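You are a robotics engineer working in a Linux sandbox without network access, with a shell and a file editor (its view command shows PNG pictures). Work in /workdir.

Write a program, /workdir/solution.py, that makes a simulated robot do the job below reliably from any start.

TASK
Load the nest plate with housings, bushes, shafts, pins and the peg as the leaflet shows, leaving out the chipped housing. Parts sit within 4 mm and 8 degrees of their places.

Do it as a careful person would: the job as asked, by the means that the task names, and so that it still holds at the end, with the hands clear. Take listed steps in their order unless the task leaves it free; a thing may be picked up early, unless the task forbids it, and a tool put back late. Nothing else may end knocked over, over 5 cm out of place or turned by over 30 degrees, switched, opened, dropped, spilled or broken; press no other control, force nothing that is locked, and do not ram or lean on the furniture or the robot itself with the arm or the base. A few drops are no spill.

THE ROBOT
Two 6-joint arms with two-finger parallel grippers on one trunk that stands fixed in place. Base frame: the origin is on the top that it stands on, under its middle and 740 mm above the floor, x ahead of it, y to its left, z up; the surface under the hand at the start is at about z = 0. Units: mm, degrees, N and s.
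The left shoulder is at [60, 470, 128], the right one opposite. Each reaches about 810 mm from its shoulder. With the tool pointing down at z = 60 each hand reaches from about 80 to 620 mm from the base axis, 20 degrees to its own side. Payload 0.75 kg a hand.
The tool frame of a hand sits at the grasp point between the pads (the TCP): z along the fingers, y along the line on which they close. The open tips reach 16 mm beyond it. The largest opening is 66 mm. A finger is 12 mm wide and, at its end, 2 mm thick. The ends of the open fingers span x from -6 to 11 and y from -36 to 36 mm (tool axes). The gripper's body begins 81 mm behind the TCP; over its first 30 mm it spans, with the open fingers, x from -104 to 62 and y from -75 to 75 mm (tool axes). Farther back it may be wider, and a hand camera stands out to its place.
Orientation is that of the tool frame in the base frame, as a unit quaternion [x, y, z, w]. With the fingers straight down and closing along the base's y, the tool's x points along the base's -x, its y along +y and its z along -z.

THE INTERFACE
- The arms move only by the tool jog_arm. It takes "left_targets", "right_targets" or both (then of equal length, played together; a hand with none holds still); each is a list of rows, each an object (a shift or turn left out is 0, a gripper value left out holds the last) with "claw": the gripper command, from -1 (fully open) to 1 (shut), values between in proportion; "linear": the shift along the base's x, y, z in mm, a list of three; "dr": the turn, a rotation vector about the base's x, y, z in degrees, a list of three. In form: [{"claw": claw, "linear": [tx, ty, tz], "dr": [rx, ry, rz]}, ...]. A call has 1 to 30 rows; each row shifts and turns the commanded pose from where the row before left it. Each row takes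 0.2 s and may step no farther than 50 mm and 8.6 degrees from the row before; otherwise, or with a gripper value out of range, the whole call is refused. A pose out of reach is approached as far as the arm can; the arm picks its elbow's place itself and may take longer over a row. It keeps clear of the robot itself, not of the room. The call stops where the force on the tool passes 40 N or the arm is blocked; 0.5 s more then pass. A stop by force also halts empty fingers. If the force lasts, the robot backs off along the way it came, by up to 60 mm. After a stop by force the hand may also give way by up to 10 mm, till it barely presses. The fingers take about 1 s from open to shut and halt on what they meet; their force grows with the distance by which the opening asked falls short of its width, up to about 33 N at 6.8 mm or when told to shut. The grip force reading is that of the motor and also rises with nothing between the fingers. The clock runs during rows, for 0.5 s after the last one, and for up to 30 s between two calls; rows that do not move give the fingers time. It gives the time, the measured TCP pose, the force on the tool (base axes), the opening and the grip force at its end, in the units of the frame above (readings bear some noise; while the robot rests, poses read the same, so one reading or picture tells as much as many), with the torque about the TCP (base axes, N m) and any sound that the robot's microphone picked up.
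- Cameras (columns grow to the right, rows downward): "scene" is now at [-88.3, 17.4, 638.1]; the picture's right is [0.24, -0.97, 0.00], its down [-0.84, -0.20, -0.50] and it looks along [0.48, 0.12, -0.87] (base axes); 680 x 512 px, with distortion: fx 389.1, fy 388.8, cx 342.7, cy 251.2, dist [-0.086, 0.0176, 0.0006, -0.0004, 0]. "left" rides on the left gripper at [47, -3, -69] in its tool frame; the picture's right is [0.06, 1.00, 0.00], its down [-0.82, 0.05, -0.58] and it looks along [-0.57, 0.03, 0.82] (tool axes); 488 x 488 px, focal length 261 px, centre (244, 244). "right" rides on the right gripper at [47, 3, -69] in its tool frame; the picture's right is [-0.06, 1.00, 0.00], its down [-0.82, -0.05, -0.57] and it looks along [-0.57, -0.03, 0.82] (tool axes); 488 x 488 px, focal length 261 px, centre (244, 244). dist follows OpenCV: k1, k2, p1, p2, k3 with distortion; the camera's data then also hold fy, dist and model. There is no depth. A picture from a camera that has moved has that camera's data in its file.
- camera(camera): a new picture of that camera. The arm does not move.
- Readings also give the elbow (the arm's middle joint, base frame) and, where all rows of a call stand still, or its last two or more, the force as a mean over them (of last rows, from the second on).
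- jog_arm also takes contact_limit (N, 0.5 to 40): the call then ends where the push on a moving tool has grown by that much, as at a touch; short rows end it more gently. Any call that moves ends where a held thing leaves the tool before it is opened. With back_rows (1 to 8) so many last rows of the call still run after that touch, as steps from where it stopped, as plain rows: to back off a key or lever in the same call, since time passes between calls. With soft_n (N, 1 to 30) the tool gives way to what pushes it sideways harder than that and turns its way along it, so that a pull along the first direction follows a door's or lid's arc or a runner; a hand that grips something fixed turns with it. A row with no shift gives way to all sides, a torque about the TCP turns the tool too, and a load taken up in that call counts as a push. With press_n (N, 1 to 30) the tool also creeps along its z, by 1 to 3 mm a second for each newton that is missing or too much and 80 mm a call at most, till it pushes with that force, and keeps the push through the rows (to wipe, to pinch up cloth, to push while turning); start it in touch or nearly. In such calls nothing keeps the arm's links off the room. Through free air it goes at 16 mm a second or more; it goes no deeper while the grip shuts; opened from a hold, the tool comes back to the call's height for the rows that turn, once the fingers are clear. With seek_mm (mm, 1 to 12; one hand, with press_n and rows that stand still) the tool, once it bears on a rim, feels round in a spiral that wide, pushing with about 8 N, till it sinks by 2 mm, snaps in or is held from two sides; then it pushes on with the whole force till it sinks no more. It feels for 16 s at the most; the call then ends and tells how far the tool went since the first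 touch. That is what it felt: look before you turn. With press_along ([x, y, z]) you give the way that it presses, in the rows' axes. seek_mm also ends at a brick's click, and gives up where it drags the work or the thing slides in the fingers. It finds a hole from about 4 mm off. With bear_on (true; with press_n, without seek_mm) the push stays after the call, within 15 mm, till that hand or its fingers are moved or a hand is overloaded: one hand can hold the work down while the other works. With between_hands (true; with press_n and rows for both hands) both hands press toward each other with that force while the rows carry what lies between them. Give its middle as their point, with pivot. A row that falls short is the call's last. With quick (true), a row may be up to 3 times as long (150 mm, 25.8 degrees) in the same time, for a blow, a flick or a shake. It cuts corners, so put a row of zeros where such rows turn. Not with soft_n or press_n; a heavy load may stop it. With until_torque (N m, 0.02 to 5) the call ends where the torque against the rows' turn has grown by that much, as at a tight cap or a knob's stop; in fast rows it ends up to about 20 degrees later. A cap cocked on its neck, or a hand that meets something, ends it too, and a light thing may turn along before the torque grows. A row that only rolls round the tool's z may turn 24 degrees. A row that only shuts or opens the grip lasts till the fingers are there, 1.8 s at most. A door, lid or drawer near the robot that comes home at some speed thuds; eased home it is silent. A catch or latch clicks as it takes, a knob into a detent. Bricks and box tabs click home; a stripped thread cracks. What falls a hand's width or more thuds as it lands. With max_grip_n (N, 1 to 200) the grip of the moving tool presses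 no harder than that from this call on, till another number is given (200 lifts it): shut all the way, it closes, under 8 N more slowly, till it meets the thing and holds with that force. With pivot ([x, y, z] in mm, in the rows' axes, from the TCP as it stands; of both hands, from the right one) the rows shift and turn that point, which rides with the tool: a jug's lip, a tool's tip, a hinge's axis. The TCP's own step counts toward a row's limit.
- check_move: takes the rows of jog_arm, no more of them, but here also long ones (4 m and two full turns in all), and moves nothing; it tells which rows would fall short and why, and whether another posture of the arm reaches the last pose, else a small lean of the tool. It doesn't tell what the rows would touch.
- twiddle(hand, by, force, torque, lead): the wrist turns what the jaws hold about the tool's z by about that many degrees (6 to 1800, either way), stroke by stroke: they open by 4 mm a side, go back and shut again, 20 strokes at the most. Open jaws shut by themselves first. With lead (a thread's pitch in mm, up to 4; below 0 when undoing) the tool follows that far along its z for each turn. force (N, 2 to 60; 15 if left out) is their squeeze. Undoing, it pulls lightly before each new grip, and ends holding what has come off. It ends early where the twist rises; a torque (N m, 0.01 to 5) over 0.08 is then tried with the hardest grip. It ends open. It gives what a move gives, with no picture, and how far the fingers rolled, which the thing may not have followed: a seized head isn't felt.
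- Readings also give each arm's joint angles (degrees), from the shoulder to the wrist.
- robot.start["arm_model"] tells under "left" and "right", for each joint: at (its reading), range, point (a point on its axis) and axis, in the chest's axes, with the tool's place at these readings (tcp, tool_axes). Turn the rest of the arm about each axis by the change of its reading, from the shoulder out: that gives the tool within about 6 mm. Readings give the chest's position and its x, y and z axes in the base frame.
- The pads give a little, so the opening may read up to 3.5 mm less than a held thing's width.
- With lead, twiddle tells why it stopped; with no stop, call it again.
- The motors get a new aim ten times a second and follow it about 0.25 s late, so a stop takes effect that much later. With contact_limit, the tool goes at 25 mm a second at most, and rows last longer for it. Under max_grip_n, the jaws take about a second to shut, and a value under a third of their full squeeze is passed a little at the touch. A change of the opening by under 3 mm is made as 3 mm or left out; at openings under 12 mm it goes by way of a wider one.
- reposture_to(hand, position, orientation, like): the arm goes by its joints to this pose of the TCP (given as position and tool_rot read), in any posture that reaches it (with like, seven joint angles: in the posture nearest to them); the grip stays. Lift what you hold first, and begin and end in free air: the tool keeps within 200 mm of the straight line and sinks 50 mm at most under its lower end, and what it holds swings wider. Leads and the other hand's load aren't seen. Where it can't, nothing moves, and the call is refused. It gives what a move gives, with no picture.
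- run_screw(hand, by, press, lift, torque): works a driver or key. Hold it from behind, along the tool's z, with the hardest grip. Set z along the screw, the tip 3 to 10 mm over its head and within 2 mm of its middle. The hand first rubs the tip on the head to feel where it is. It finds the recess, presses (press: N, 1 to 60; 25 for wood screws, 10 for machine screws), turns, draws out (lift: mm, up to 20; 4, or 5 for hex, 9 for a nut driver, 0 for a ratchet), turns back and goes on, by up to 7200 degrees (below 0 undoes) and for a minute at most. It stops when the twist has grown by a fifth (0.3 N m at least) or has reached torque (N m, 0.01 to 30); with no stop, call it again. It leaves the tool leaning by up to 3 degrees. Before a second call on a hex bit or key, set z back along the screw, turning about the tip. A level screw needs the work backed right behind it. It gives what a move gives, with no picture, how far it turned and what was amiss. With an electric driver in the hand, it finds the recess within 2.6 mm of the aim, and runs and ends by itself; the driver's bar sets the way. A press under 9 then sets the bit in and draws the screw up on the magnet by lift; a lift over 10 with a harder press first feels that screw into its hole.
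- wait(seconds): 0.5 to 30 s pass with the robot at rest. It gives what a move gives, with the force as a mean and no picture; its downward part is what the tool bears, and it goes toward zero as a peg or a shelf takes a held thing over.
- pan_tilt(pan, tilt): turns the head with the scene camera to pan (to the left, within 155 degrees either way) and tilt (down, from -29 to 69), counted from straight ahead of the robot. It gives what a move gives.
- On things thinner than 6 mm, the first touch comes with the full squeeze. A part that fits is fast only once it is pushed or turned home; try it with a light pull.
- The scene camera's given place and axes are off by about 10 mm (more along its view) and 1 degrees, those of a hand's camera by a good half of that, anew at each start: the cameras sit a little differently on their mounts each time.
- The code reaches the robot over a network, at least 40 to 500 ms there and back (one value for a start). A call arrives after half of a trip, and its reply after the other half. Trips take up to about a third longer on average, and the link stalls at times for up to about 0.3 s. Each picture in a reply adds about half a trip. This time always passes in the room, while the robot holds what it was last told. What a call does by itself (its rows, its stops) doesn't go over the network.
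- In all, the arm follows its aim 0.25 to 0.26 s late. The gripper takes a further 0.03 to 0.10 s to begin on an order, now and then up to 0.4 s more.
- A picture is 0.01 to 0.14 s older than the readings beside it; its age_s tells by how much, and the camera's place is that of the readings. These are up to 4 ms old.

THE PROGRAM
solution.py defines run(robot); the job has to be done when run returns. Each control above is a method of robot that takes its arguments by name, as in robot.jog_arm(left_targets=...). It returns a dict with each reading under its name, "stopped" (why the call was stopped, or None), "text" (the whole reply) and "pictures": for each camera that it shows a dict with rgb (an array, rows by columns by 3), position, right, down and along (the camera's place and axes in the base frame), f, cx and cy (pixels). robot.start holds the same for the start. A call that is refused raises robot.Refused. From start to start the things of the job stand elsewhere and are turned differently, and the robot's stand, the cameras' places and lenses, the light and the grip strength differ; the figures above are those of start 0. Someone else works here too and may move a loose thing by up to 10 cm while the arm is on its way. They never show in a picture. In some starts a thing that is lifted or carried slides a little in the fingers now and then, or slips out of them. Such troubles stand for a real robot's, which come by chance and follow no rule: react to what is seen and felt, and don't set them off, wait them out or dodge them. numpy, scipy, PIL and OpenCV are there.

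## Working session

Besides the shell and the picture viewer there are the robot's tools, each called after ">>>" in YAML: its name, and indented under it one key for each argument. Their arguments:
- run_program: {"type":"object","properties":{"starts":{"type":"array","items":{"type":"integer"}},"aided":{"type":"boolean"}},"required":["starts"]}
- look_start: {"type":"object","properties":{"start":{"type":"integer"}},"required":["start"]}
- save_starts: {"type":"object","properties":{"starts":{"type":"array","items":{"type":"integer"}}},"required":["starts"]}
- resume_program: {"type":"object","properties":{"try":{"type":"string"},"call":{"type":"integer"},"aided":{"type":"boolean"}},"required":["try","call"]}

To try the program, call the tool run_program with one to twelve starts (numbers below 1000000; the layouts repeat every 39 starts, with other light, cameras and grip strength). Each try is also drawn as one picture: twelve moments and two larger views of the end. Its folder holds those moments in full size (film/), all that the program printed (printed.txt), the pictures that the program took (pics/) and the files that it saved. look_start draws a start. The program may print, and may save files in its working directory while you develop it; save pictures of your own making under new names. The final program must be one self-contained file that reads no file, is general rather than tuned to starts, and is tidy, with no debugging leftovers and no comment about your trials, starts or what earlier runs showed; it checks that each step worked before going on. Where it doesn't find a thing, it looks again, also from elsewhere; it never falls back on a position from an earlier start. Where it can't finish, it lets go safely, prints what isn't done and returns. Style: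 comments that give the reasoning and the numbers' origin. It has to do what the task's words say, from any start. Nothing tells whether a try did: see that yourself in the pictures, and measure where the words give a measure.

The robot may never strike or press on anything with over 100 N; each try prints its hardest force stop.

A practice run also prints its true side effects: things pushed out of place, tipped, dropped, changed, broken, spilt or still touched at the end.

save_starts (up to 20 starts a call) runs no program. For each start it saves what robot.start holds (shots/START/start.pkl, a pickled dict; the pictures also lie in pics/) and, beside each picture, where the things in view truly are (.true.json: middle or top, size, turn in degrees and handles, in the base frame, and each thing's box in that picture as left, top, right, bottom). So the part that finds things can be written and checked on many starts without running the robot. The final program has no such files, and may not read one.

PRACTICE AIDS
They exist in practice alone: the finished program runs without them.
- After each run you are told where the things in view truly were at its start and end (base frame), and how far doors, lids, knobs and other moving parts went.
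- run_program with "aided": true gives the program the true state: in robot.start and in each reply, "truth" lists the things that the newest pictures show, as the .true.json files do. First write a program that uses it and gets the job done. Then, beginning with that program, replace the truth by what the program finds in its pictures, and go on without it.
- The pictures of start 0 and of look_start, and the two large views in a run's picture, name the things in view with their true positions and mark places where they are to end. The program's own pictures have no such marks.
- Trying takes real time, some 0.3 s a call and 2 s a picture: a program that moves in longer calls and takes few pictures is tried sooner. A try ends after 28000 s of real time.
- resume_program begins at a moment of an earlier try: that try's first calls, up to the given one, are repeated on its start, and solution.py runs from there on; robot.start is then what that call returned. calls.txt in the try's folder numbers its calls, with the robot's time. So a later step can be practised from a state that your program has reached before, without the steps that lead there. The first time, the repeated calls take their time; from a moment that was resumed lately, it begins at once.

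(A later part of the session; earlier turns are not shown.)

```bash
cd /workdir && cat src/70_planning.py
```

```text
# ---------------------------------------------------------------- planning

# The leaflet's steps in their order: which kind of part, into what, and in which nests.
GREEN_NESTS, BLUE_NESTS = ("A1", "A3", "B2"), ("A2", "B1", "B3")
STEPS = {GREEN: (None, GREEN_NESTS), BLUE: (None, BLUE_NESTS), BUSH: (GREEN, GREEN_NESTS),
         SHAFT: (BUSH, GREEN_NESTS), PIN: (BLUE, BLUE_NESTS), PEG: (None, ("READY",))}
# Above the plate's top: where a seated part's foot is, and the mouth of the hole that it stands in.
# Housings, shafts and pins stand on the pockets' floor; bushes and peg hang by flange and head.
LEVELS = {GREEN: (-1.8, 0.0), BLUE: (-1.8, 0.0), BUSH: (3.8, 18.2), SHAFT: (-1.8, 25.8), PIN: (-1.8, 21.2),
          PEG: (2.0, 16.0)}

PAD = np.array([4.3, 0.0, 8.0])  # the middle of the pads' ends, in the tool frame
SPINS = np.arange(0, 360, 15)
# Tilting the fingers outward adds up to 100 mm of reach. The last three only serve to get round an
# obstacle on the bench; with them the camera would not see both a held part and its seat.
TILTS = (0, 15, 30, 45, -15, -30)

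# Where a part is to go: a nest (None for a spot on the bench), its pose there, the height of the
# hole's mouth, and the part that has the hole.
Seat = collections.namedtuple("Seat", "nest frame mouth host")
# The tool's poses where it takes a part and where it lets go, and what lies between the fingers.
Plan = collections.namedtuple("Plan", "cost arm pick place width")
NO_PLAN = Plan(np.inf, None, None, None, None)


def seat_on(plate, kind, nest, host):
    spot = placed(plate, Plate.NESTS.get(nest, Plate.SOCKET)) if host is None else host.frame[:3, 3]
    top = plate[2, 3] if host is None else host.frame[2, 3] - LEVELS[host.kind][0]
    foot, mouth = LEVELS[kind]
    return Seat(nest, standing(*spot[:2], top + foot, yaw_of(plate) + 90), top + mouth, host)


def seat_in(bench, kind, nest):
    hosts = [thing for thing in bench.in_nest(nest) if thing.kind is STEPS[kind][0]]
    return seat_on(bench.plate, kind, nest, hosts[0] if hosts else None)


def open_seats(bench, kind):
    """The seats that are ready for a part of that kind and still lack it."""
    host, nests = STEPS[kind]
    seats = [seat_in(bench, kind, nest) for nest in nests if all(thing.kind is not kind for thing in bench.in_nest(nest))]
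    return [seat for seat in seats if seat.host or not host]


def seated_shape(kind):
    foot, mouth = LEVELS[kind]
    return BUSH_TOP if kind is BUSH else kind.shape.above(mouth - foot)


def sits_in(seat, kind, frame):
    """Is a part at this pose home? The limits lie between a seat's play and the task's 4 mm and 8 degrees."""
    miss = placed(frame, kind.height / 2 * UP) - placed(seat.frame, kind.height / 2 * UP)
    turn = wrapped(yaw_of(frame) - yaw_of(seat.frame), kind.period) if kind.period else 0
    return np.hypot(*miss[:2]) < 3.5 and abs(miss[2]) < 2.5 and lean_of(frame) < 4 and abs(turn) < 5


def seen_in(bench, views, kind, seat):
    """The pose of a part of that kind if the pictures show it home in a seat, else None.

    The outline is held level and at the seat's height, so that a part caught on a rim does not match it.
    """
    shape = seated_shape(kind)
    middle = np.vstack(shape.bodies_at(seat.frame)).mean(0)
    others = [thing for thing in bench.things if (thing.seat, thing.kind) != (seat.nest, kind)]
    views = [view.without([body for thing in others for body in thing.bodies
                           if np.linalg.norm(thing.middle - view.eye) < np.linalg.norm(middle - view.eye)])
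             for view in views]
    spread = [1.5, 1.5, 0.3, 0.2, 0.2, 3] if kind.period else [1.5, 1.5, 0.6, 0.6, 0.6, 0.01]
    frame, sureness, _ = fit(views, shape, seat.frame, spread, (5, 3, 2, 2), pose(kind.height / 2 * UP))
    shares = np.array([visible(view, shape.bodies_at(frame)) for view in views])
    if shares.sum() < 0.35 * max(len(views), 1):
        return None
    if not shape.tint:
        # An empty seat's own edges support up to half of an outline that has no colour to go by.
        alignments = [alignment(view, slopes_of(view.rgb.mean(2), 1.0), shape, frame, count=500) for view in views]
        sureness = (sureness + shares @ alignments / shares.sum()) / 2
    if kind is BUSH:
        sureness *= max(share_of(view, "brass", view.project(placed(frame, circle(13.5, 22)))) for view in views) > 0.2
    trace("  seen", kind.name, seat.nest, step_between(seat.frame, frame), sureness, shares)  #D
    return frame if sureness > 0.57 and sits_in(seat, kind, frame) else None


def opening_for(width):
    """7 mm on either side leave room for the arm's errors, and keep the fingers off the neighbours."""
    return min(width + 14, OPEN)


def grasp(kind, frame, spin, tilt):
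    """The tool's pose on a part. Tilted tips reach a little lower, so they take hold higher."""
    return hand_pose(placed(frame, kind.grip * UP) + abs(tilt) / 20 * UP, yaw_of(frame) + spin, tilt) @ pose(-PAD)


def above(tool, lowest):
    """The pose raised until a point now at the height lowest clears everything."""
    return shifted(tool, max(0.0, OVER_ALL - lowest) * UP)


def stance(arm, tool, lowest, points, obstacles, least=3.0):
    """The cost of a pose that the hand comes straight down to, with at least that much room round its points."""
    cost = max(strain(arm, tool), strain(arm, above(tool, lowest)))
    points = placed(tool, points)
    room = clearance(points, obstacles) if cost < np.inf and points[:, 2].min() > 1.5 else 0
    return cost + (max(0, 18 - room) / 5) ** 2 if room > least else np.inf


def stances(arm, kind, frame, obstacles):
    """For each tilt and spin, the cost of holding a part that stands at this pose."""
    if apart(frame, pose(arm.shoulder)) > 760:
        return np.full((len(TILTS), len(SPINS)), np.inf)
    points = gripper_points(opening_for(kind.width))
    return np.array([[stance(arm, grasp(kind, frame, spin, tilt), frame[2, 3], points, obstacles) + (tilt / 18) ** 2
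                      for spin in SPINS] for tilt in TILTS])


def best_pair(arm, kind, start, picks, goal, places, period):
    """The cheapest grasp that suits both ends. A round part may be set down with any spin."""
    matching = (SPINS[:, None] - SPINS) % (period or 1) == 0
    costs = np.where(matching, picks[:, :, None] + places[:, None, :], np.inf)
    i, j, k = np.unravel_index(costs.argmin(), costs.shape)
    return Plan(costs[i, j, k], arm, grasp(kind, start, SPINS[j], TILTS[i]), grasp(kind, goal, SPINS[k], TILTS[i]),
                kind.width)


def seat_stances(bench, arm, kind, seat, movers):
    costs = stances(arm, kind, seat.frame, bench.obstacles(*movers, *bench.in_nest(seat.nest)))
    if seat.nest:
        costs[3:] = np.inf
    return costs


def plan_move(bench, arm, thing, seat):
    picks = stances(arm, thing.kind, thing.frame, bench.obstacles(thing))
    places = seat_stances(bench, arm, thing.kind, seat, [thing])
    return best_pair(arm, thing.kind, thing.frame, picks, seat.frame, places, seat.nest and thing.kind.period)


def free_spots(bench, thing, middle):
    """Seats on the bare bench round a spot, the nearest and roomiest first."""
    obstacles = bench.obstacles(thing)
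    spots = grid(np.arange(-200, 201, 20), np.arange(-200, 201, 20), [0]) + np.r_[middle[:2], 0]
    spots = spots[(abs(spots[:, :2] - [330, 0]) < [270, 480]).all(1)]
    rooms = np.array([clearance(spot[None], obstacles) for spot in spots])
    order = np.argsort(np.linalg.norm(spots[:, :2] - middle[:2], axis=1) - 4 * np.minimum(rooms, 70))
    return [Seat(None, pose(spots[i]), 0.0, None) for i in order if rooms[i] > thing.kind.width / 2 + 25][:10]


def next_move(bench, arms, things, seats):
    """Share the parts out among the seats; returns the easiest move of that as (arm, part, seat), or None.

    Where no one grasp suits both ends, the part is put on the bench, to be taken anew by the same or the other arm.
    """
    kind, costs, ways = things[0].kind, np.full((len(things), len(seats)), 1e6), {}
    picks = {(arm, i): stances(arm, kind, thing.frame, bench.obstacles(thing))
             for arm in arms for i, thing in enumerate(things)}
    places = {(arm, j): seat_stances(bench, arm, kind, seat, things) for arm in arms for j, seat in enumerate(seats)}
    for (giver, i), (taker, j) in itertools.product(picks, places):
        direct = best_pair(giver, kind, pose(), picks[giver, i], pose(), places[taker, j], kind.period).cost
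        relayed = picks[giver, i].min() + places[taker, j].min() + 12
        for cost, second in ((direct if giver is taker else np.inf, None), (relayed, taker)):
            if cost + 2 * things[i].setbacks < costs[i, j]:
                costs[i, j], ways[i, j] = cost + 2 * things[i].setbacks, (giver, second)
    for i, j in sorted(zip(*linear_sum_assignment(costs)), key=costs.__getitem__):
        if (i, j) not in ways:
            break
        giver, taker = ways[i, j]
        if taker is None:
            return giver, things[i], seats[j]
        options = []
        for spot in free_spots(bench, things[i], (190, 0) if taker is not giver else (330, giver.shoulder[1] / 2)):
            stand_in = Thing(kind, spot.frame, 1.0, 0.0)
            cost = plan_move(bench, giver, things[i], spot).cost + plan_move(bench, taker, stand_in, seats[j]).cost
            options.append((cost, spot))
        cost, spot = min(options, key=lambda option: option[0], default=(np.inf, None))
        if cost < np.inf:
            return giver, things[i], spot
    return None


def plan_aside(bench, arm, thing, held, width, tilt):
    """The easiest pose at that tilt in which a held part rests on a free spot of the bench."""
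    obstacles, points, plans = bench.obstacles(thing), gripper_points(opening_for(width)), [NO_PLAN]
    # Both this arm and the regrasp that follows have it easiest about 400 mm from the shoulder.
    for spot in free_spots(bench, thing, arm.shoulder + 400 * about_z(polar(arm, pose(thing.middle))[1])[:, 0]):
        for heading in SPINS:
            tool = hand_pose((0, 0, 0), heading, tilt)
            body = np.vstack(thing.kind.shape.bodies_at(tool @ held))
            tool = shifted(tool, spot.frame[:3, 3] - np.r_[body[:, :2].mean(0), body[:, 2].min()])
            # A part that is laid down with its top toward the shoulder would be hard to stand up from there.
            inward = (tool @ held)[:2, 2] @ (arm.shoulder - tool[:3, 3])[:2] > 0.3 * apart(tool, pose(arm.shoulder))
            plans.append(Plan(stance(arm, tool, 0, points, obstacles) + 8 * inward, arm, None, tool, width))
    return min(plans, key=lambda plan: plan.cost)


def handles(thing, goal):
    """Where level fingers can take a fallen part to bring it to the lean goal.

    Yields the part's pose, the hand's heading, the grip's height on the part, the width there,
    and the part's lean toward that heading.
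    """
    kind, frame, slack = thing.kind, thing.frame, np.sin(np.radians(FALLEN))
    if kind.period and lean_of(frame) > 45:
        # The flange would bar the way to the boss, so it is taken itself, across either pair of its sides.
        length, width, thickness = np.ptp(FLANGE, axis=0)
        ways = [(frame, bearing(frame[:3, axis]) + turn, thickness / 2, across)
                for axis, across in enumerate((length, width)) for turn in (90, -90) if abs(frame[2, axis]) < slack]
    else:
        ends, grips = [frame], [kind.grip]
        if kind in REVERSIBLE:
            ends, grips = [frame, frame @ pose(kind.height * UP, about_y(180))], [kind.grip, kind.height - 10]
        ways = [(end, bearing(end[:3, 2]) + spin, grip, kind.width) for end in ends for grip in grips for spin in SPINS
                if abs(np.linalg.norm(end[:2, 2]) * np.sin(np.radians(spin))) < slack]
    for end, heading, grip, width in ways:
        yield end, heading, grip, width, bearing([end[2, 2], end[:3, 2] @ about_z(heading)[:, 0]])
    if goal == 90 and abs(lean_of(frame) - 90) < 25 and not kind.period and kind.height < OPEN - 6:
        # What has rolled up against something can still be taken away by its two ends.
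        for turn in (90, -90):
            yield frame, bearing(frame[:3, 2]) + turn, kind.height / 2, kind.height, 90


def plan_righting(bench, arms, thing):
    """How to stand a fallen part up on the bench or, if no grasp allows that, to lay it where one will.

    The hand tips by the change of the part's lean between taking it and setting it down; beyond
    -40 and 50 degrees its cameras would touch the bench. A housing let go at 30 degrees falls upright.
    """
    obstacles = bench.obstacles(thing)
    for goal in (0, 30, 90) if thing.kind.period else (0, 90):
        picks = []
        for arm, handle, end_tilt in itertools.product(arms, handles(thing, goal), range(-40, 51, 10)):
            frame, heading, grip, width, lean = handle
            points = gripper_points(opening_for(width))
            for tilt in {end_tilt - wrapped(lean - side * goal) for side in (1, -1)}:
                # The tips reach 7 to 9 mm below the pads; they must still get past the part's middle.
                for rise in (0, 2, 4, 5.5, 8) if -46 < tilt < 56 else ():
                    tool = hand_pose(placed(frame, grip * UP) + rise * UP, heading, tilt) @ pose(-PAD)
                    cost = (stance(arm, tool, 0, points, obstacles, 1.5) + (tilt ** 2 + end_tilt ** 2) / 900
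                            + rise ** 2 / 5 + abs(grip - thing.kind.grip) / 6)
                    picks += [(cost, arm, tool, frame, width, end_tilt)] * int(cost < np.inf)
        for _, arm, tool, frame, width, end_tilt in sorted(picks, key=lambda pick: pick[0]):
            plan = plan_aside(bench, arm, thing, inverse(tool) @ frame, width, end_tilt)
            if plan.cost < np.inf:
                thing.frame = frame
                return plan._replace(pick=tool)
    return NO_PLAN
```

```bash
cd /workdir && cat src/10_geometry.py src/20_arm.py src/50_room.py src/60_calibration.py
```

```text
import collections
import copy
import itertools

import cv2
import numpy as np
from scipy.ndimage import binary_fill_holes, gaussian_filter, gaussian_filter1d, map_coordinates, maximum_filter
from scipy.optimize import least_squares, linear_sum_assignment
from scipy.spatial.transform import Rotation

# ---------------------------------------------------------------- poses
# A pose is a 4 x 4 matrix; lengths are in mm and angles in degrees.

UP = np.array([0.0, 0.0, 1.0])


def pose(position=(0, 0, 0), rotation=np.eye(3)):
    matrix = np.eye(4)
    matrix[:3, :3], matrix[:3, 3] = rotation, position
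    return matrix


def about_y(angle):
    c, s = np.cos(np.radians(angle)), np.sin(np.radians(angle))
    return np.array([[c, 0, s], [0, 1, 0], [-s, 0, c]])


def about_z(angle):
    c, s = np.cos(np.radians(angle)), np.sin(np.radians(angle))
    return np.array([[c, -s, 0], [s, c, 0], [0, 0, 1]])


def turned(vector):
    return cv2.Rodrigues(np.radians(np.array(vector, float)))[0]


def turn_of(rotation):
    return Rotation.from_matrix(rotation).as_rotvec(degrees=True)


def inverse(frame):
    return pose(-frame[:3, :3].T @ frame[:3, 3], frame[:3, :3].T)


def placed(frame, points):
    return np.asarray(points, float) @ frame[:3, :3].T + frame[:3, 3]


def nudged(frame, step):
    """The pose shifted by step[:3] and turned by step[3:], both in its own axes."""
    return frame @ pose(step[:3], turned(step[3:]))


def step_between(a, b):
    """The step that nudges pose a into pose b."""
    relative = inverse(a) @ b
    return np.r_[relative[:3, 3], turn_of(relative[:3, :3])]


def shifted(frame, shift):
    return pose(frame[:3, 3] + shift, frame[:3, :3])


def standing(x, y, z=0.0, yaw=0.0):
    return pose((x, y, z), about_z(yaw))


def bearing(vector):
    return np.degrees(np.arctan2(vector[1], vector[0]))


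def yaw_of(frame):
    return bearing(frame[:3, 0])


def lean_of(frame):
    return np.degrees(np.arccos(np.clip(frame[2, 2], -1, 1)))


def wrapped(angle, period=360.0):
    return (angle + period / 2) % period - period / 2


def apart(a, b):
    """Distance of two poses as seen from above."""
    return np.linalg.norm(a[:2, 3] - b[:2, 3])


def grid(xs, ys, zs):
    return np.stack(np.meshgrid(xs, ys, zs, indexing="ij"), -1).reshape(-1, 3).astype(float)


def hand_pose(position, heading, tilt=0.0):
    """Fingers down, the camera looking toward heading, the tips swung that way by tilt."""
    return pose(position, about_z(heading) @ about_y(180 - tilt))


def heading_of(hand):
    return bearing(hand[:3, 1]) - 90


# ---------------------------------------------------------------- arms

# Link lengths and joint ranges, as robot.start["arm_model"] gives them.
SHOULDERS = {"left": np.array([60.0, 470.0, 128.0]), "right": np.array([60.0, -470.0, 128.0])}
UPPER_ARM, FOREARM, HAND = np.array([59.5, 0.0, 300.0]), 300.0, 200.0
JOINT_LOW = np.array([-175, -104, 2, -175, -105, -175.0])
JOINT_HIGH = np.array([175, 70, 178, 175, 126, 175.0])
# The hand cameras' nominal poses in the tool frame.
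MOUNTS = {"left": pose([47, -3, -67.85], turned([-28.07, -26.43, 83.65])),
          "right": pose([47, 3, -67.9], turned([-26.86, -28.51, 90.22]))}
OPEN = 66.0
# Measured: each joint rests this far beyond its command (sag), less what friction holds back (play),
# without load and for each 300 mm of the lever on which the hand's weight pulls.
SAG, SAG_BY_LEVER = np.array([0, -0.1, -0.05, 0, 0.0, 0]), np.array([0, 0.8, 0.6, 0.5, 0.5, 0])
PLAY, PLAY_BY_LEVER = np.array([0.33, 0.15, 0.15, 0.18, 0.18, 0.36]), np.array([0, 0.4, 0.35, 0.3, 0.3, 0])


def forward(shoulder, joints):
    """Tool pose for the six joint angles."""
    frame = about_z(joints[0]) @ about_y(joints[1])
    elbow = shoulder + frame @ UPPER_ARM
    frame = frame @ about_y(joints[2])
    wrist = elbow + FOREARM * frame[:, 2]
    frame = frame @ about_z(joints[3]) @ about_y(joints[4]) @ about_z(joints[5])
    return pose(wrist + HAND * frame[:, 2], frame)


def backward(shoulder, tool):
    """Joint angles (elbow up) for a tool pose; beyond reach, those of the stretched arm."""
    wrist = tool[:3, 3] - HAND * tool[:3, 2] - shoulder
    upper, crank = np.linalg.norm(UPPER_ARM), np.arctan2(UPPER_ARM[0], UPPER_ARM[2])
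    bend = np.arccos(np.clip((wrist @ wrist - upper ** 2 - FOREARM ** 2) / (2 * upper * FOREARM), -1, 1))
    lift = (np.arctan2(np.hypot(*wrist[:2]), wrist[2])
            - np.arctan2(FOREARM * np.sin(bend), upper + FOREARM * np.cos(bend)))
    arm = np.r_[bearing(wrist), np.degrees([lift - crank, bend + crank])]
    rest = (about_z(arm[0]) @ about_y(arm[1] + arm[2])).T @ tool[:3, :3]
    return np.r_[arm, bearing(rest[:, 2]), lean_of(rest), bearing([-rest[2, 0], rest[2, 1]])]


def levers(joints):
    """Horizontal lever of the hand's middle about each joint, in units of 300 mm."""
    tool = forward(np.zeros(3), np.r_[0, joints[1:]])
    hand, elbow = tool[:3, 3] - HAND / 2 * tool[:3, 2], about_y(joints[1]) @ UPPER_ARM
    return np.array([0, hand[0], hand[0] - elbow[0], hand[1], HAND / 2 * tool[0, 2], 0]) / 300


def camera_pose(picture):
    axes = np.array([picture["right"], picture["down"], picture["along"]], float).T
    return pose(picture["position"], Rotation.from_matrix(axes).as_matrix())


def paced(poses, stride):
    """Thin out a dense list of poses to rows of at most stride mm, starting and ending gently."""
    steps = [step_between(a, b) for a, b in zip(poses, poses[1:])]
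    # 6.5 degrees a row leave room below the robot's 8.6 for the friction to be made up.
    length = np.cumsum([0] + [max(np.linalg.norm(s[:3]) / stride, np.linalg.norm(s[3:]) / 6.5) for s in steps])
    count = int(length[-1]) + 3
    speed = np.minimum(1, (0.5 + np.minimum(np.arange(count), np.arange(count)[::-1])) / 2)
    marks = np.interp(np.cumsum(speed) / speed.sum() * length[-1], length, np.arange(len(poses)))
    whole = np.minimum(marks.astype(int), len(steps) - 1)
    return [nudged(poses[i], steps[i] * (mark - i)) for i, mark in zip(whole, marks)]


class Setback(Exception):
    """Something went otherwise than planned; the job looks again and plans anew."""


class Arm:
    """An arm with its calibration, and with moves that make up for its soft, sticky joints.

    Poses are true poses; joint angles are as the motors read them.
    """

    def __init__(self, robot, side):
        self.robot, self.side, self.shoulder = robot, side, SHOULDERS[side]
        self.errors = np.zeros(12)  # of the six joint readings and of the camera's mount
        self.opening = OPEN
        self.note(robot.start)
        self.command, self.command_known = self.joints, False
        self.way = np.ones(6)  # the direction in which each joint moved last
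        self.learned = np.zeros((2, 6))  # what the lag has differed from its model, for either direction

    def note(self, reading):
        """Take in a reading. Its joint angles are rounded to 0.1 degrees; its position sharpens them."""
        sign = -1 if self.side == "left" else 1
        joints = np.delete(reading[self.side + "_joint angles"], 2) * [sign, 1, 1, sign, 1, sign]
        here = forward(self.shoulder, joints)[:3, 3]
        slopes = np.array([forward(self.shoulder, joints + step)[:3, 3] - here for step in np.eye(6)])
        miss = reading[self.side + "_position"] - here
        self.joints = joints + slopes @ np.linalg.solve(slopes.T @ slopes + 10 * np.eye(3), miss)
        self.width, self.stopped = reading[self.side + "_width"], reading.get("stopped")

    @property
    def tool(self):
        return forward(self.shoulder, self.joints + self.errors[:6])

    def joints_for(self, tool):
        return backward(self.shoulder, tool) - self.errors[:6]

    def camera_at(self, joints, errors):
        return nudged(forward(self.shoulder, joints + errors[:6]), errors[6:]) @ MOUNTS[self.side]

    def look(self):
        picture = self.robot.camera(camera=self.side)["pictures"][self.side]
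        view = View(picture, self.camera_at(self.joints, self.errors))
        view.hide([placed(self.tool, body) for body in finger_bodies(self.width)])
        return view

    def lag(self, joints):
        lever = levers(joints)
        return (SAG + SAG_BY_LEVER * lever - self.way * (PLAY + PLAY_BY_LEVER * abs(lever))
                + self.learned[(self.way > 0).astype(int), range(6)])

    def reset_to(self, joints):
        """Rows count from the commanded pose, which a stop leaves unknown; this makes it known again."""
        goal = forward(self.shoulder, joints)
        try:
            self.note(self.robot.reposture_to(hand=self.side, position=goal[:3, 3].tolist(),
                                              orientation=Rotation.from_matrix(goal[:3, :3]).as_quat().tolist()))
        except self.robot.Refused:
            return  # the estimate is good enough to get to a freer place, where this is tried again
        self.command, self.command_known = joints, not self.stopped

    def play(self, rows):
        """Run rows; False if they fell short. A stop, by force or because a part fell, is a setback."""
        for first in range(0, len(rows), 30):
            part = [dict(row, claw=1 - 2 * self.opening / OPEN) for row in rows[first:first + 30]]
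            reply = self.robot.jog_arm(**{self.side + "_targets": part})
            self.note(reply)
            if self.stopped or "out of reach" in reply["text"]:
                self.command, self.command_known = self.joints - self.lag(self.joints), False
                if self.stopped:
                    raise Setback(self.stopped.split(";")[0])
                return False
        return True

    def follow(self, poses, free=True):
        """Pass through the poses, one a row. A move that ends in free air teaches the joints' lag."""
        rows, last, aim = [], self.joints, forward(self.shoulder, self.command)
        for joints in map(self.joints_for, poses):
            moving = abs(joints - last) > 0.05  # less than that is lost in the readings' rounding
            self.way = np.where(moving, np.sign(joints - last), self.way)
            self.command = np.where(moving, joints - self.lag(joints), self.command)
            last, before, aim = np.where(moving, joints, last), aim, forward(self.shoulder, self.command)
            shift, turn = aim[:3, 3] - before[:3, 3], turn_of(aim[:3, :3] @ before[:3, :3].T)
            count = 1 + int(max(np.linalg.norm(shift) / 49, np.linalg.norm(turn) / 8.5))
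            rows += [{"linear": (shift / count).tolist(), "dr": (turn / count).tolist()}] * count
        moved = last != self.joints
        if not self.play(rows + [{}]):
            return False
        if free:
            surprise = self.joints - self.command - self.lag(last)
            self.learned[(self.way > 0).astype(int), range(6)] += 0.7 * moved * np.clip(surprise, -1, 1)
        return True

    def move(self, goal, stride=20.0, free=True):
        """A short straight move."""
        start = self.tool
        return self.follow(paced([start, goal], stride), free)

    def swung(self, point, spot):
        """The present pose with the wrist turned just so far that a point of the tool is over a spot.

        The wrist joints have short levers, so their friction costs tenths of a millimetre,
        where that of the shoulder and elbow costs several.
        """
        wrist = placed(self.tool, [0, 0, -HAND])
        lever = placed(self.tool, point) - wrist
        shift = np.r_[(spot - placed(self.tool, point))[:2], 0]
        rotation = turned(np.degrees(np.cross(UP, shift) / lever[2]))
        return pose(wrist - rotation @ wrist, rotation) @ self.tool

    def set_fingers(self, opening):
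        """A row that only moves the fingers lasts till they are there; the second lets the grip build up."""
        self.opening = opening
        self.play([{}, {}])


# ---------------------------------------------------------------- keeping clear

# Solid from its top down, over a rectangle of these half sides that is widened by the radius.
Obstacle = collections.namedtuple("Obstacle", "frame half radius top")

# The head's pole with its foot, and each arm's base plate and turret.
ROBOT = [Obstacle(pose(), (0, 0), 30, 700), Obstacle(pose(), (0, 0), 54, 90)] + [
    Obstacle(standing(*shoulder[:2]), (0, 0), radius, top)
    for shoulder in SHOULDERS.values() for radius, top in ((122, 25), (80, 220))]
ROBOT_BODIES = [placed(part.frame, barrel(part.radius, 0, min(part.top, 500))) for part in ROBOT]
# Behind the fingers: their rail, the hand camera, the camera block opposite, and the wrist.
GRIPPER = np.vstack([grid([-30, -10, 10, 30], np.linspace(-75, 75, 8), [-81, -111]),
                     grid([43, 62], [-15, 0, 15], [-75, -97]),
                     grid([-108, -90, -74, -58], [-25, 0, 25], [-98, -125, -150]),
                     grid([-45, 0, 45], [-45, 0, 45], [-140, -175, -210, -245])])
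# Nothing on the bench or the loaded plate is higher than 78 mm; the rest is for the arm's sag.
OVER_ALL = 92.0


def gripper_points(opening):
    """Points all over the gripper, in the tool frame."""
    corners = np.array(finger_bodies(opening))
    edges = np.linspace(corners[:, [0, 1, 2, 3]], corners[:, [6, 4, 7, 5]], 6).reshape(-1, 3)
    return np.vstack([edges, corners.reshape(-1, 3), GRIPPER])


def clearance(points, obstacles):
    """The least distance of any of the points from any of the obstacles."""
    frames, halves, radii, tops = map(np.array, zip(*obstacles))
    local = (points - frames[:, None, :3, 3]) @ frames[:, :3, :3]
    aside = np.linalg.norm(np.maximum(abs(local[..., :2]) - halves[:, None], 0), axis=2) - radii[:, None]
    return np.hypot(np.maximum(aside, 0), np.maximum(local[..., 2] - tops[:, None], 0)).min()


def strain(arm, tool):
    """How awkward a pose is: 0 when easy, infinite near the joints' ends or with the arm almost straight."""
    joints = arm.joints_for(tool)
    if (joints < JOINT_LOW + [5, 5, 33, 5, 120, 12]).any() or (joints > JOINT_HIGH - [5, 5, 15, 5, 5, 12]).any():
        return np.inf
    return (max(0, 65 - joints[2]) / 15) ** 2 + (joints[5] / 100) ** 2 + (joints[3] / 40) ** 2


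def passable(arm, tool):
    """Near a straight elbow or wrist the joints would have to race to follow the rows."""
    joints = arm.joints_for(tool)
    return joints[2] > 25 and joints[4] > 8 and abs(joints[3]) < 130


def polar(arm, tool):
    """A tool pose as radius, bearing and height about the shoulder, heading from that bearing, and tilt."""
    offset, heading = tool[:3, 3] - arm.shoulder, heading_of(tool)
    tilt = bearing([-tool[2, 2], tool[:3, 2] @ about_z(heading)[:, 0]])
    return np.array([np.hypot(*offset[:2]), bearing(offset), tool[2, 3], wrapped(heading - bearing(offset)), tilt])


def from_polar(arm, radius, angle, height, heading, tilt):
    return hand_pose(np.r_[(arm.shoulder + radius * about_z(angle)[:, 0])[:2], height], angle + heading, tilt)


def route(arm, goal, points, obstacles):
    """Poses from here to the goal, in an arc round the shoulder; drawn in, raised or untilted if need be."""
    start, end = polar(arm, arm.tool), polar(arm, goal)
    wanted = min(25, *(clearance(placed(tool, points), obstacles) - 2 for tool in (arm.tool, goal)))
    best = -np.inf, None
    for rise, radius, tilt in itertools.product((0, 60, 200), (np.inf, 420, 300), (1, 0)):
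        corners = np.array([start, start, end, end])
        corners[1:3, 0] = np.minimum(corners[1:3, 0], radius)
        corners[1:3, 2] += rise
        corners[1:3, 4] *= tilt
        poses = [from_polar(arm, *stop) for a, b in zip(corners, corners[1:]) if (a != b).any()
                 for stop in np.linspace(a, b, 25)[1:]] + [goal]
        room = min(clearance(placed(tool, points), obstacles) - 100 * (not passable(arm, tool)) for tool in poses)
        if room > best[0]:
            best = room, poses
        if room >= wanted:
            break
    return [arm.tool] + best[1]


def wall_behind(view, leaflet):
    """The pegboard, as an obstacle. Its raised lower edge is the longest, strongest line behind the leaflet."""
    # The stand's base plate is 193 mm deep, and the sheet hides the bench up to 330 mm to either side.
    depths, across = np.arange(190, 460, 4), np.r_[-560:-329:10, 330:561:10]
    best = 4.0, leaflet @ standing(193, 0)
    for yaw in range(-12, 13):
        frame = leaflet @ standing(0, 0, 0, yaw)
        pixels = view.project(placed(frame, grid(depths, across, [0]))).reshape(len(depths), -1, 2)
        steps = abs(np.diff(sample(view.rgb, pixels).mean(2), axis=0)) * view.shows(pixels[1:])
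        line = np.percentile(steps, 40, axis=1)
        if line.max() > best[0]:
            # Seen from the head, that edge lies up to 35 mm behind the board's face.
            best = line.max(), frame @ standing(depths[line.argmax()] - 35, 0)
    return Obstacle(best[1] @ standing(500, 0), (500, 2000), 0, 2000)


# ---------------------------------------------------------------- calibration

# How far the joints' readings (degrees) and a hand camera's mount (mm, degrees) may be off.
ARM_SPREAD = np.array([2.5, 2.5, 2.5, 2.5, 2.5, 2.5, 6, 6, 6, 0.6, 0.6, 0.6])
# Viewpoints round the plate: swing from the line to the shoulder, distance from the plate, height.
VIEWPOINTS = [(0, 100, 240), (65, 70, 150), (0, 230, 140), (-65, 70, 150), (0, 10, 190)]

# The pose, in a hand camera's frame, of the plate or of the hand's own fingertips, with points seen on it.
Sighting = collections.namedtuple("Sighting", "arm joints of_plate seen points")


def facing(arm, spot, swing, distance, height, obstacles):
    """A pose from which the hand camera sees a spot, moved toward or from the shoulder until it is free and in reach."""
    inward = np.r_[(arm.shoulder - spot)[:2], 0] / np.linalg.norm((arm.shoulder - spot)[:2])
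    for retreat in sorted(range(480, -161, -20), key=abs):
        away = distance * about_z(swing) @ inward + retreat * inward
        # Close to the shoulder the hand has to go beyond the spot and look back under itself.
        sense = 1 if away @ inward > -0.5 * np.linalg.norm(away) else -1
        # The camera is 47 mm behind and 68 mm above the TCP; 26 degrees from the fingers' way it sees past them.
        dip = bearing([height + 68, sense * np.linalg.norm(away) + 47])
        tool = hand_pose(np.r_[(spot + away)[:2], height], bearing(-sense * away), np.clip(dip - 26, -35, 30))
        if dip > -20 and strain(arm, tool) < 4 and clearance(placed(tool, gripper_points(OPEN)), obstacles) > 35:
            return tool
    return None


def sighting_of(arm, view, shape, found):
    if found.support < 0.75 or found.count < 50:
        return []
    points = shape.edges(view, found.frame)[0]
    points = points[view.shows(view.project(placed(found.frame, points)))]
    return [Sighting(arm, arm.joints, isinstance(shape, Plate), inverse(view.frame) @ found.frame,
                     points[::len(points) // 16])]


def sight_plate(arm, view, plate):
    """Measure the plate with a hand camera whose pose may still be several centimetres and degrees off."""
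    guess, _ = best_match(view, Plate.pattern(), plate, (64, 64, 8))
    found = fit([view], Plate(), shifted(guess, Plate.TOP * UP), [15, 15, 15, 4, 4, 4], (14, 10, 7, 4, 2.5, 2))
    return sighting_of(arm, view, Plate(), found)


def sight_fingertips(arm, view):
    """The plate fixes the camera's mount to about 2 mm; the fingertips in its picture do the rest."""
    view.hidden[:] = 0
    found = fit([view], Fingertips(), arm.tool, [2, 2, 2, 0.3, 0.3, 0.3], (10, 6, 3, 2))
    return sighting_of(arm, view, Fingertips(), found)


def calibrate(arms, sightings, plate):
    """Set the arms' errors so that all sightings agree on one level plate, and return that plate's pose."""
    def unpack(x):
        return standing(x[0], x[1], Plate.TOP, x[2]), dict(zip(arms, x[3:].reshape(-1, 12)))

    def misses(x):
        frame, errors = unpack(x)
        rows = [(x - start)[:3] / [20, 20, 3], (x[3:].reshape(-1, 12) / ARM_SPREAD).ravel()]
        for arm, joints, of_plate, seen, points in sightings:
            thing = frame if of_plate else forward(arm.shoulder, joints + errors[arm][:6])
            rays = placed(inverse(arm.camera_at(joints, errors[arm])) @ thing, points), placed(seen, points)
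            # A ray is good to about 1/400 rad, the rounding of the joints' readings included.
            rows.append(400 * np.subtract(*(ray / np.linalg.norm(ray, axis=1, keepdims=True) for ray in rays)).ravel())
        return np.concatenate(rows)

    start = np.r_[plate[:2, 3], yaw_of(plate), np.ravel([arm.errors for arm in arms])]
    frame, errors = unpack(least_squares(misses, start, loss="soft_l1", f_scale=3).x)
    for arm in arms:
        arm.errors = errors[arm]
    return frame
```

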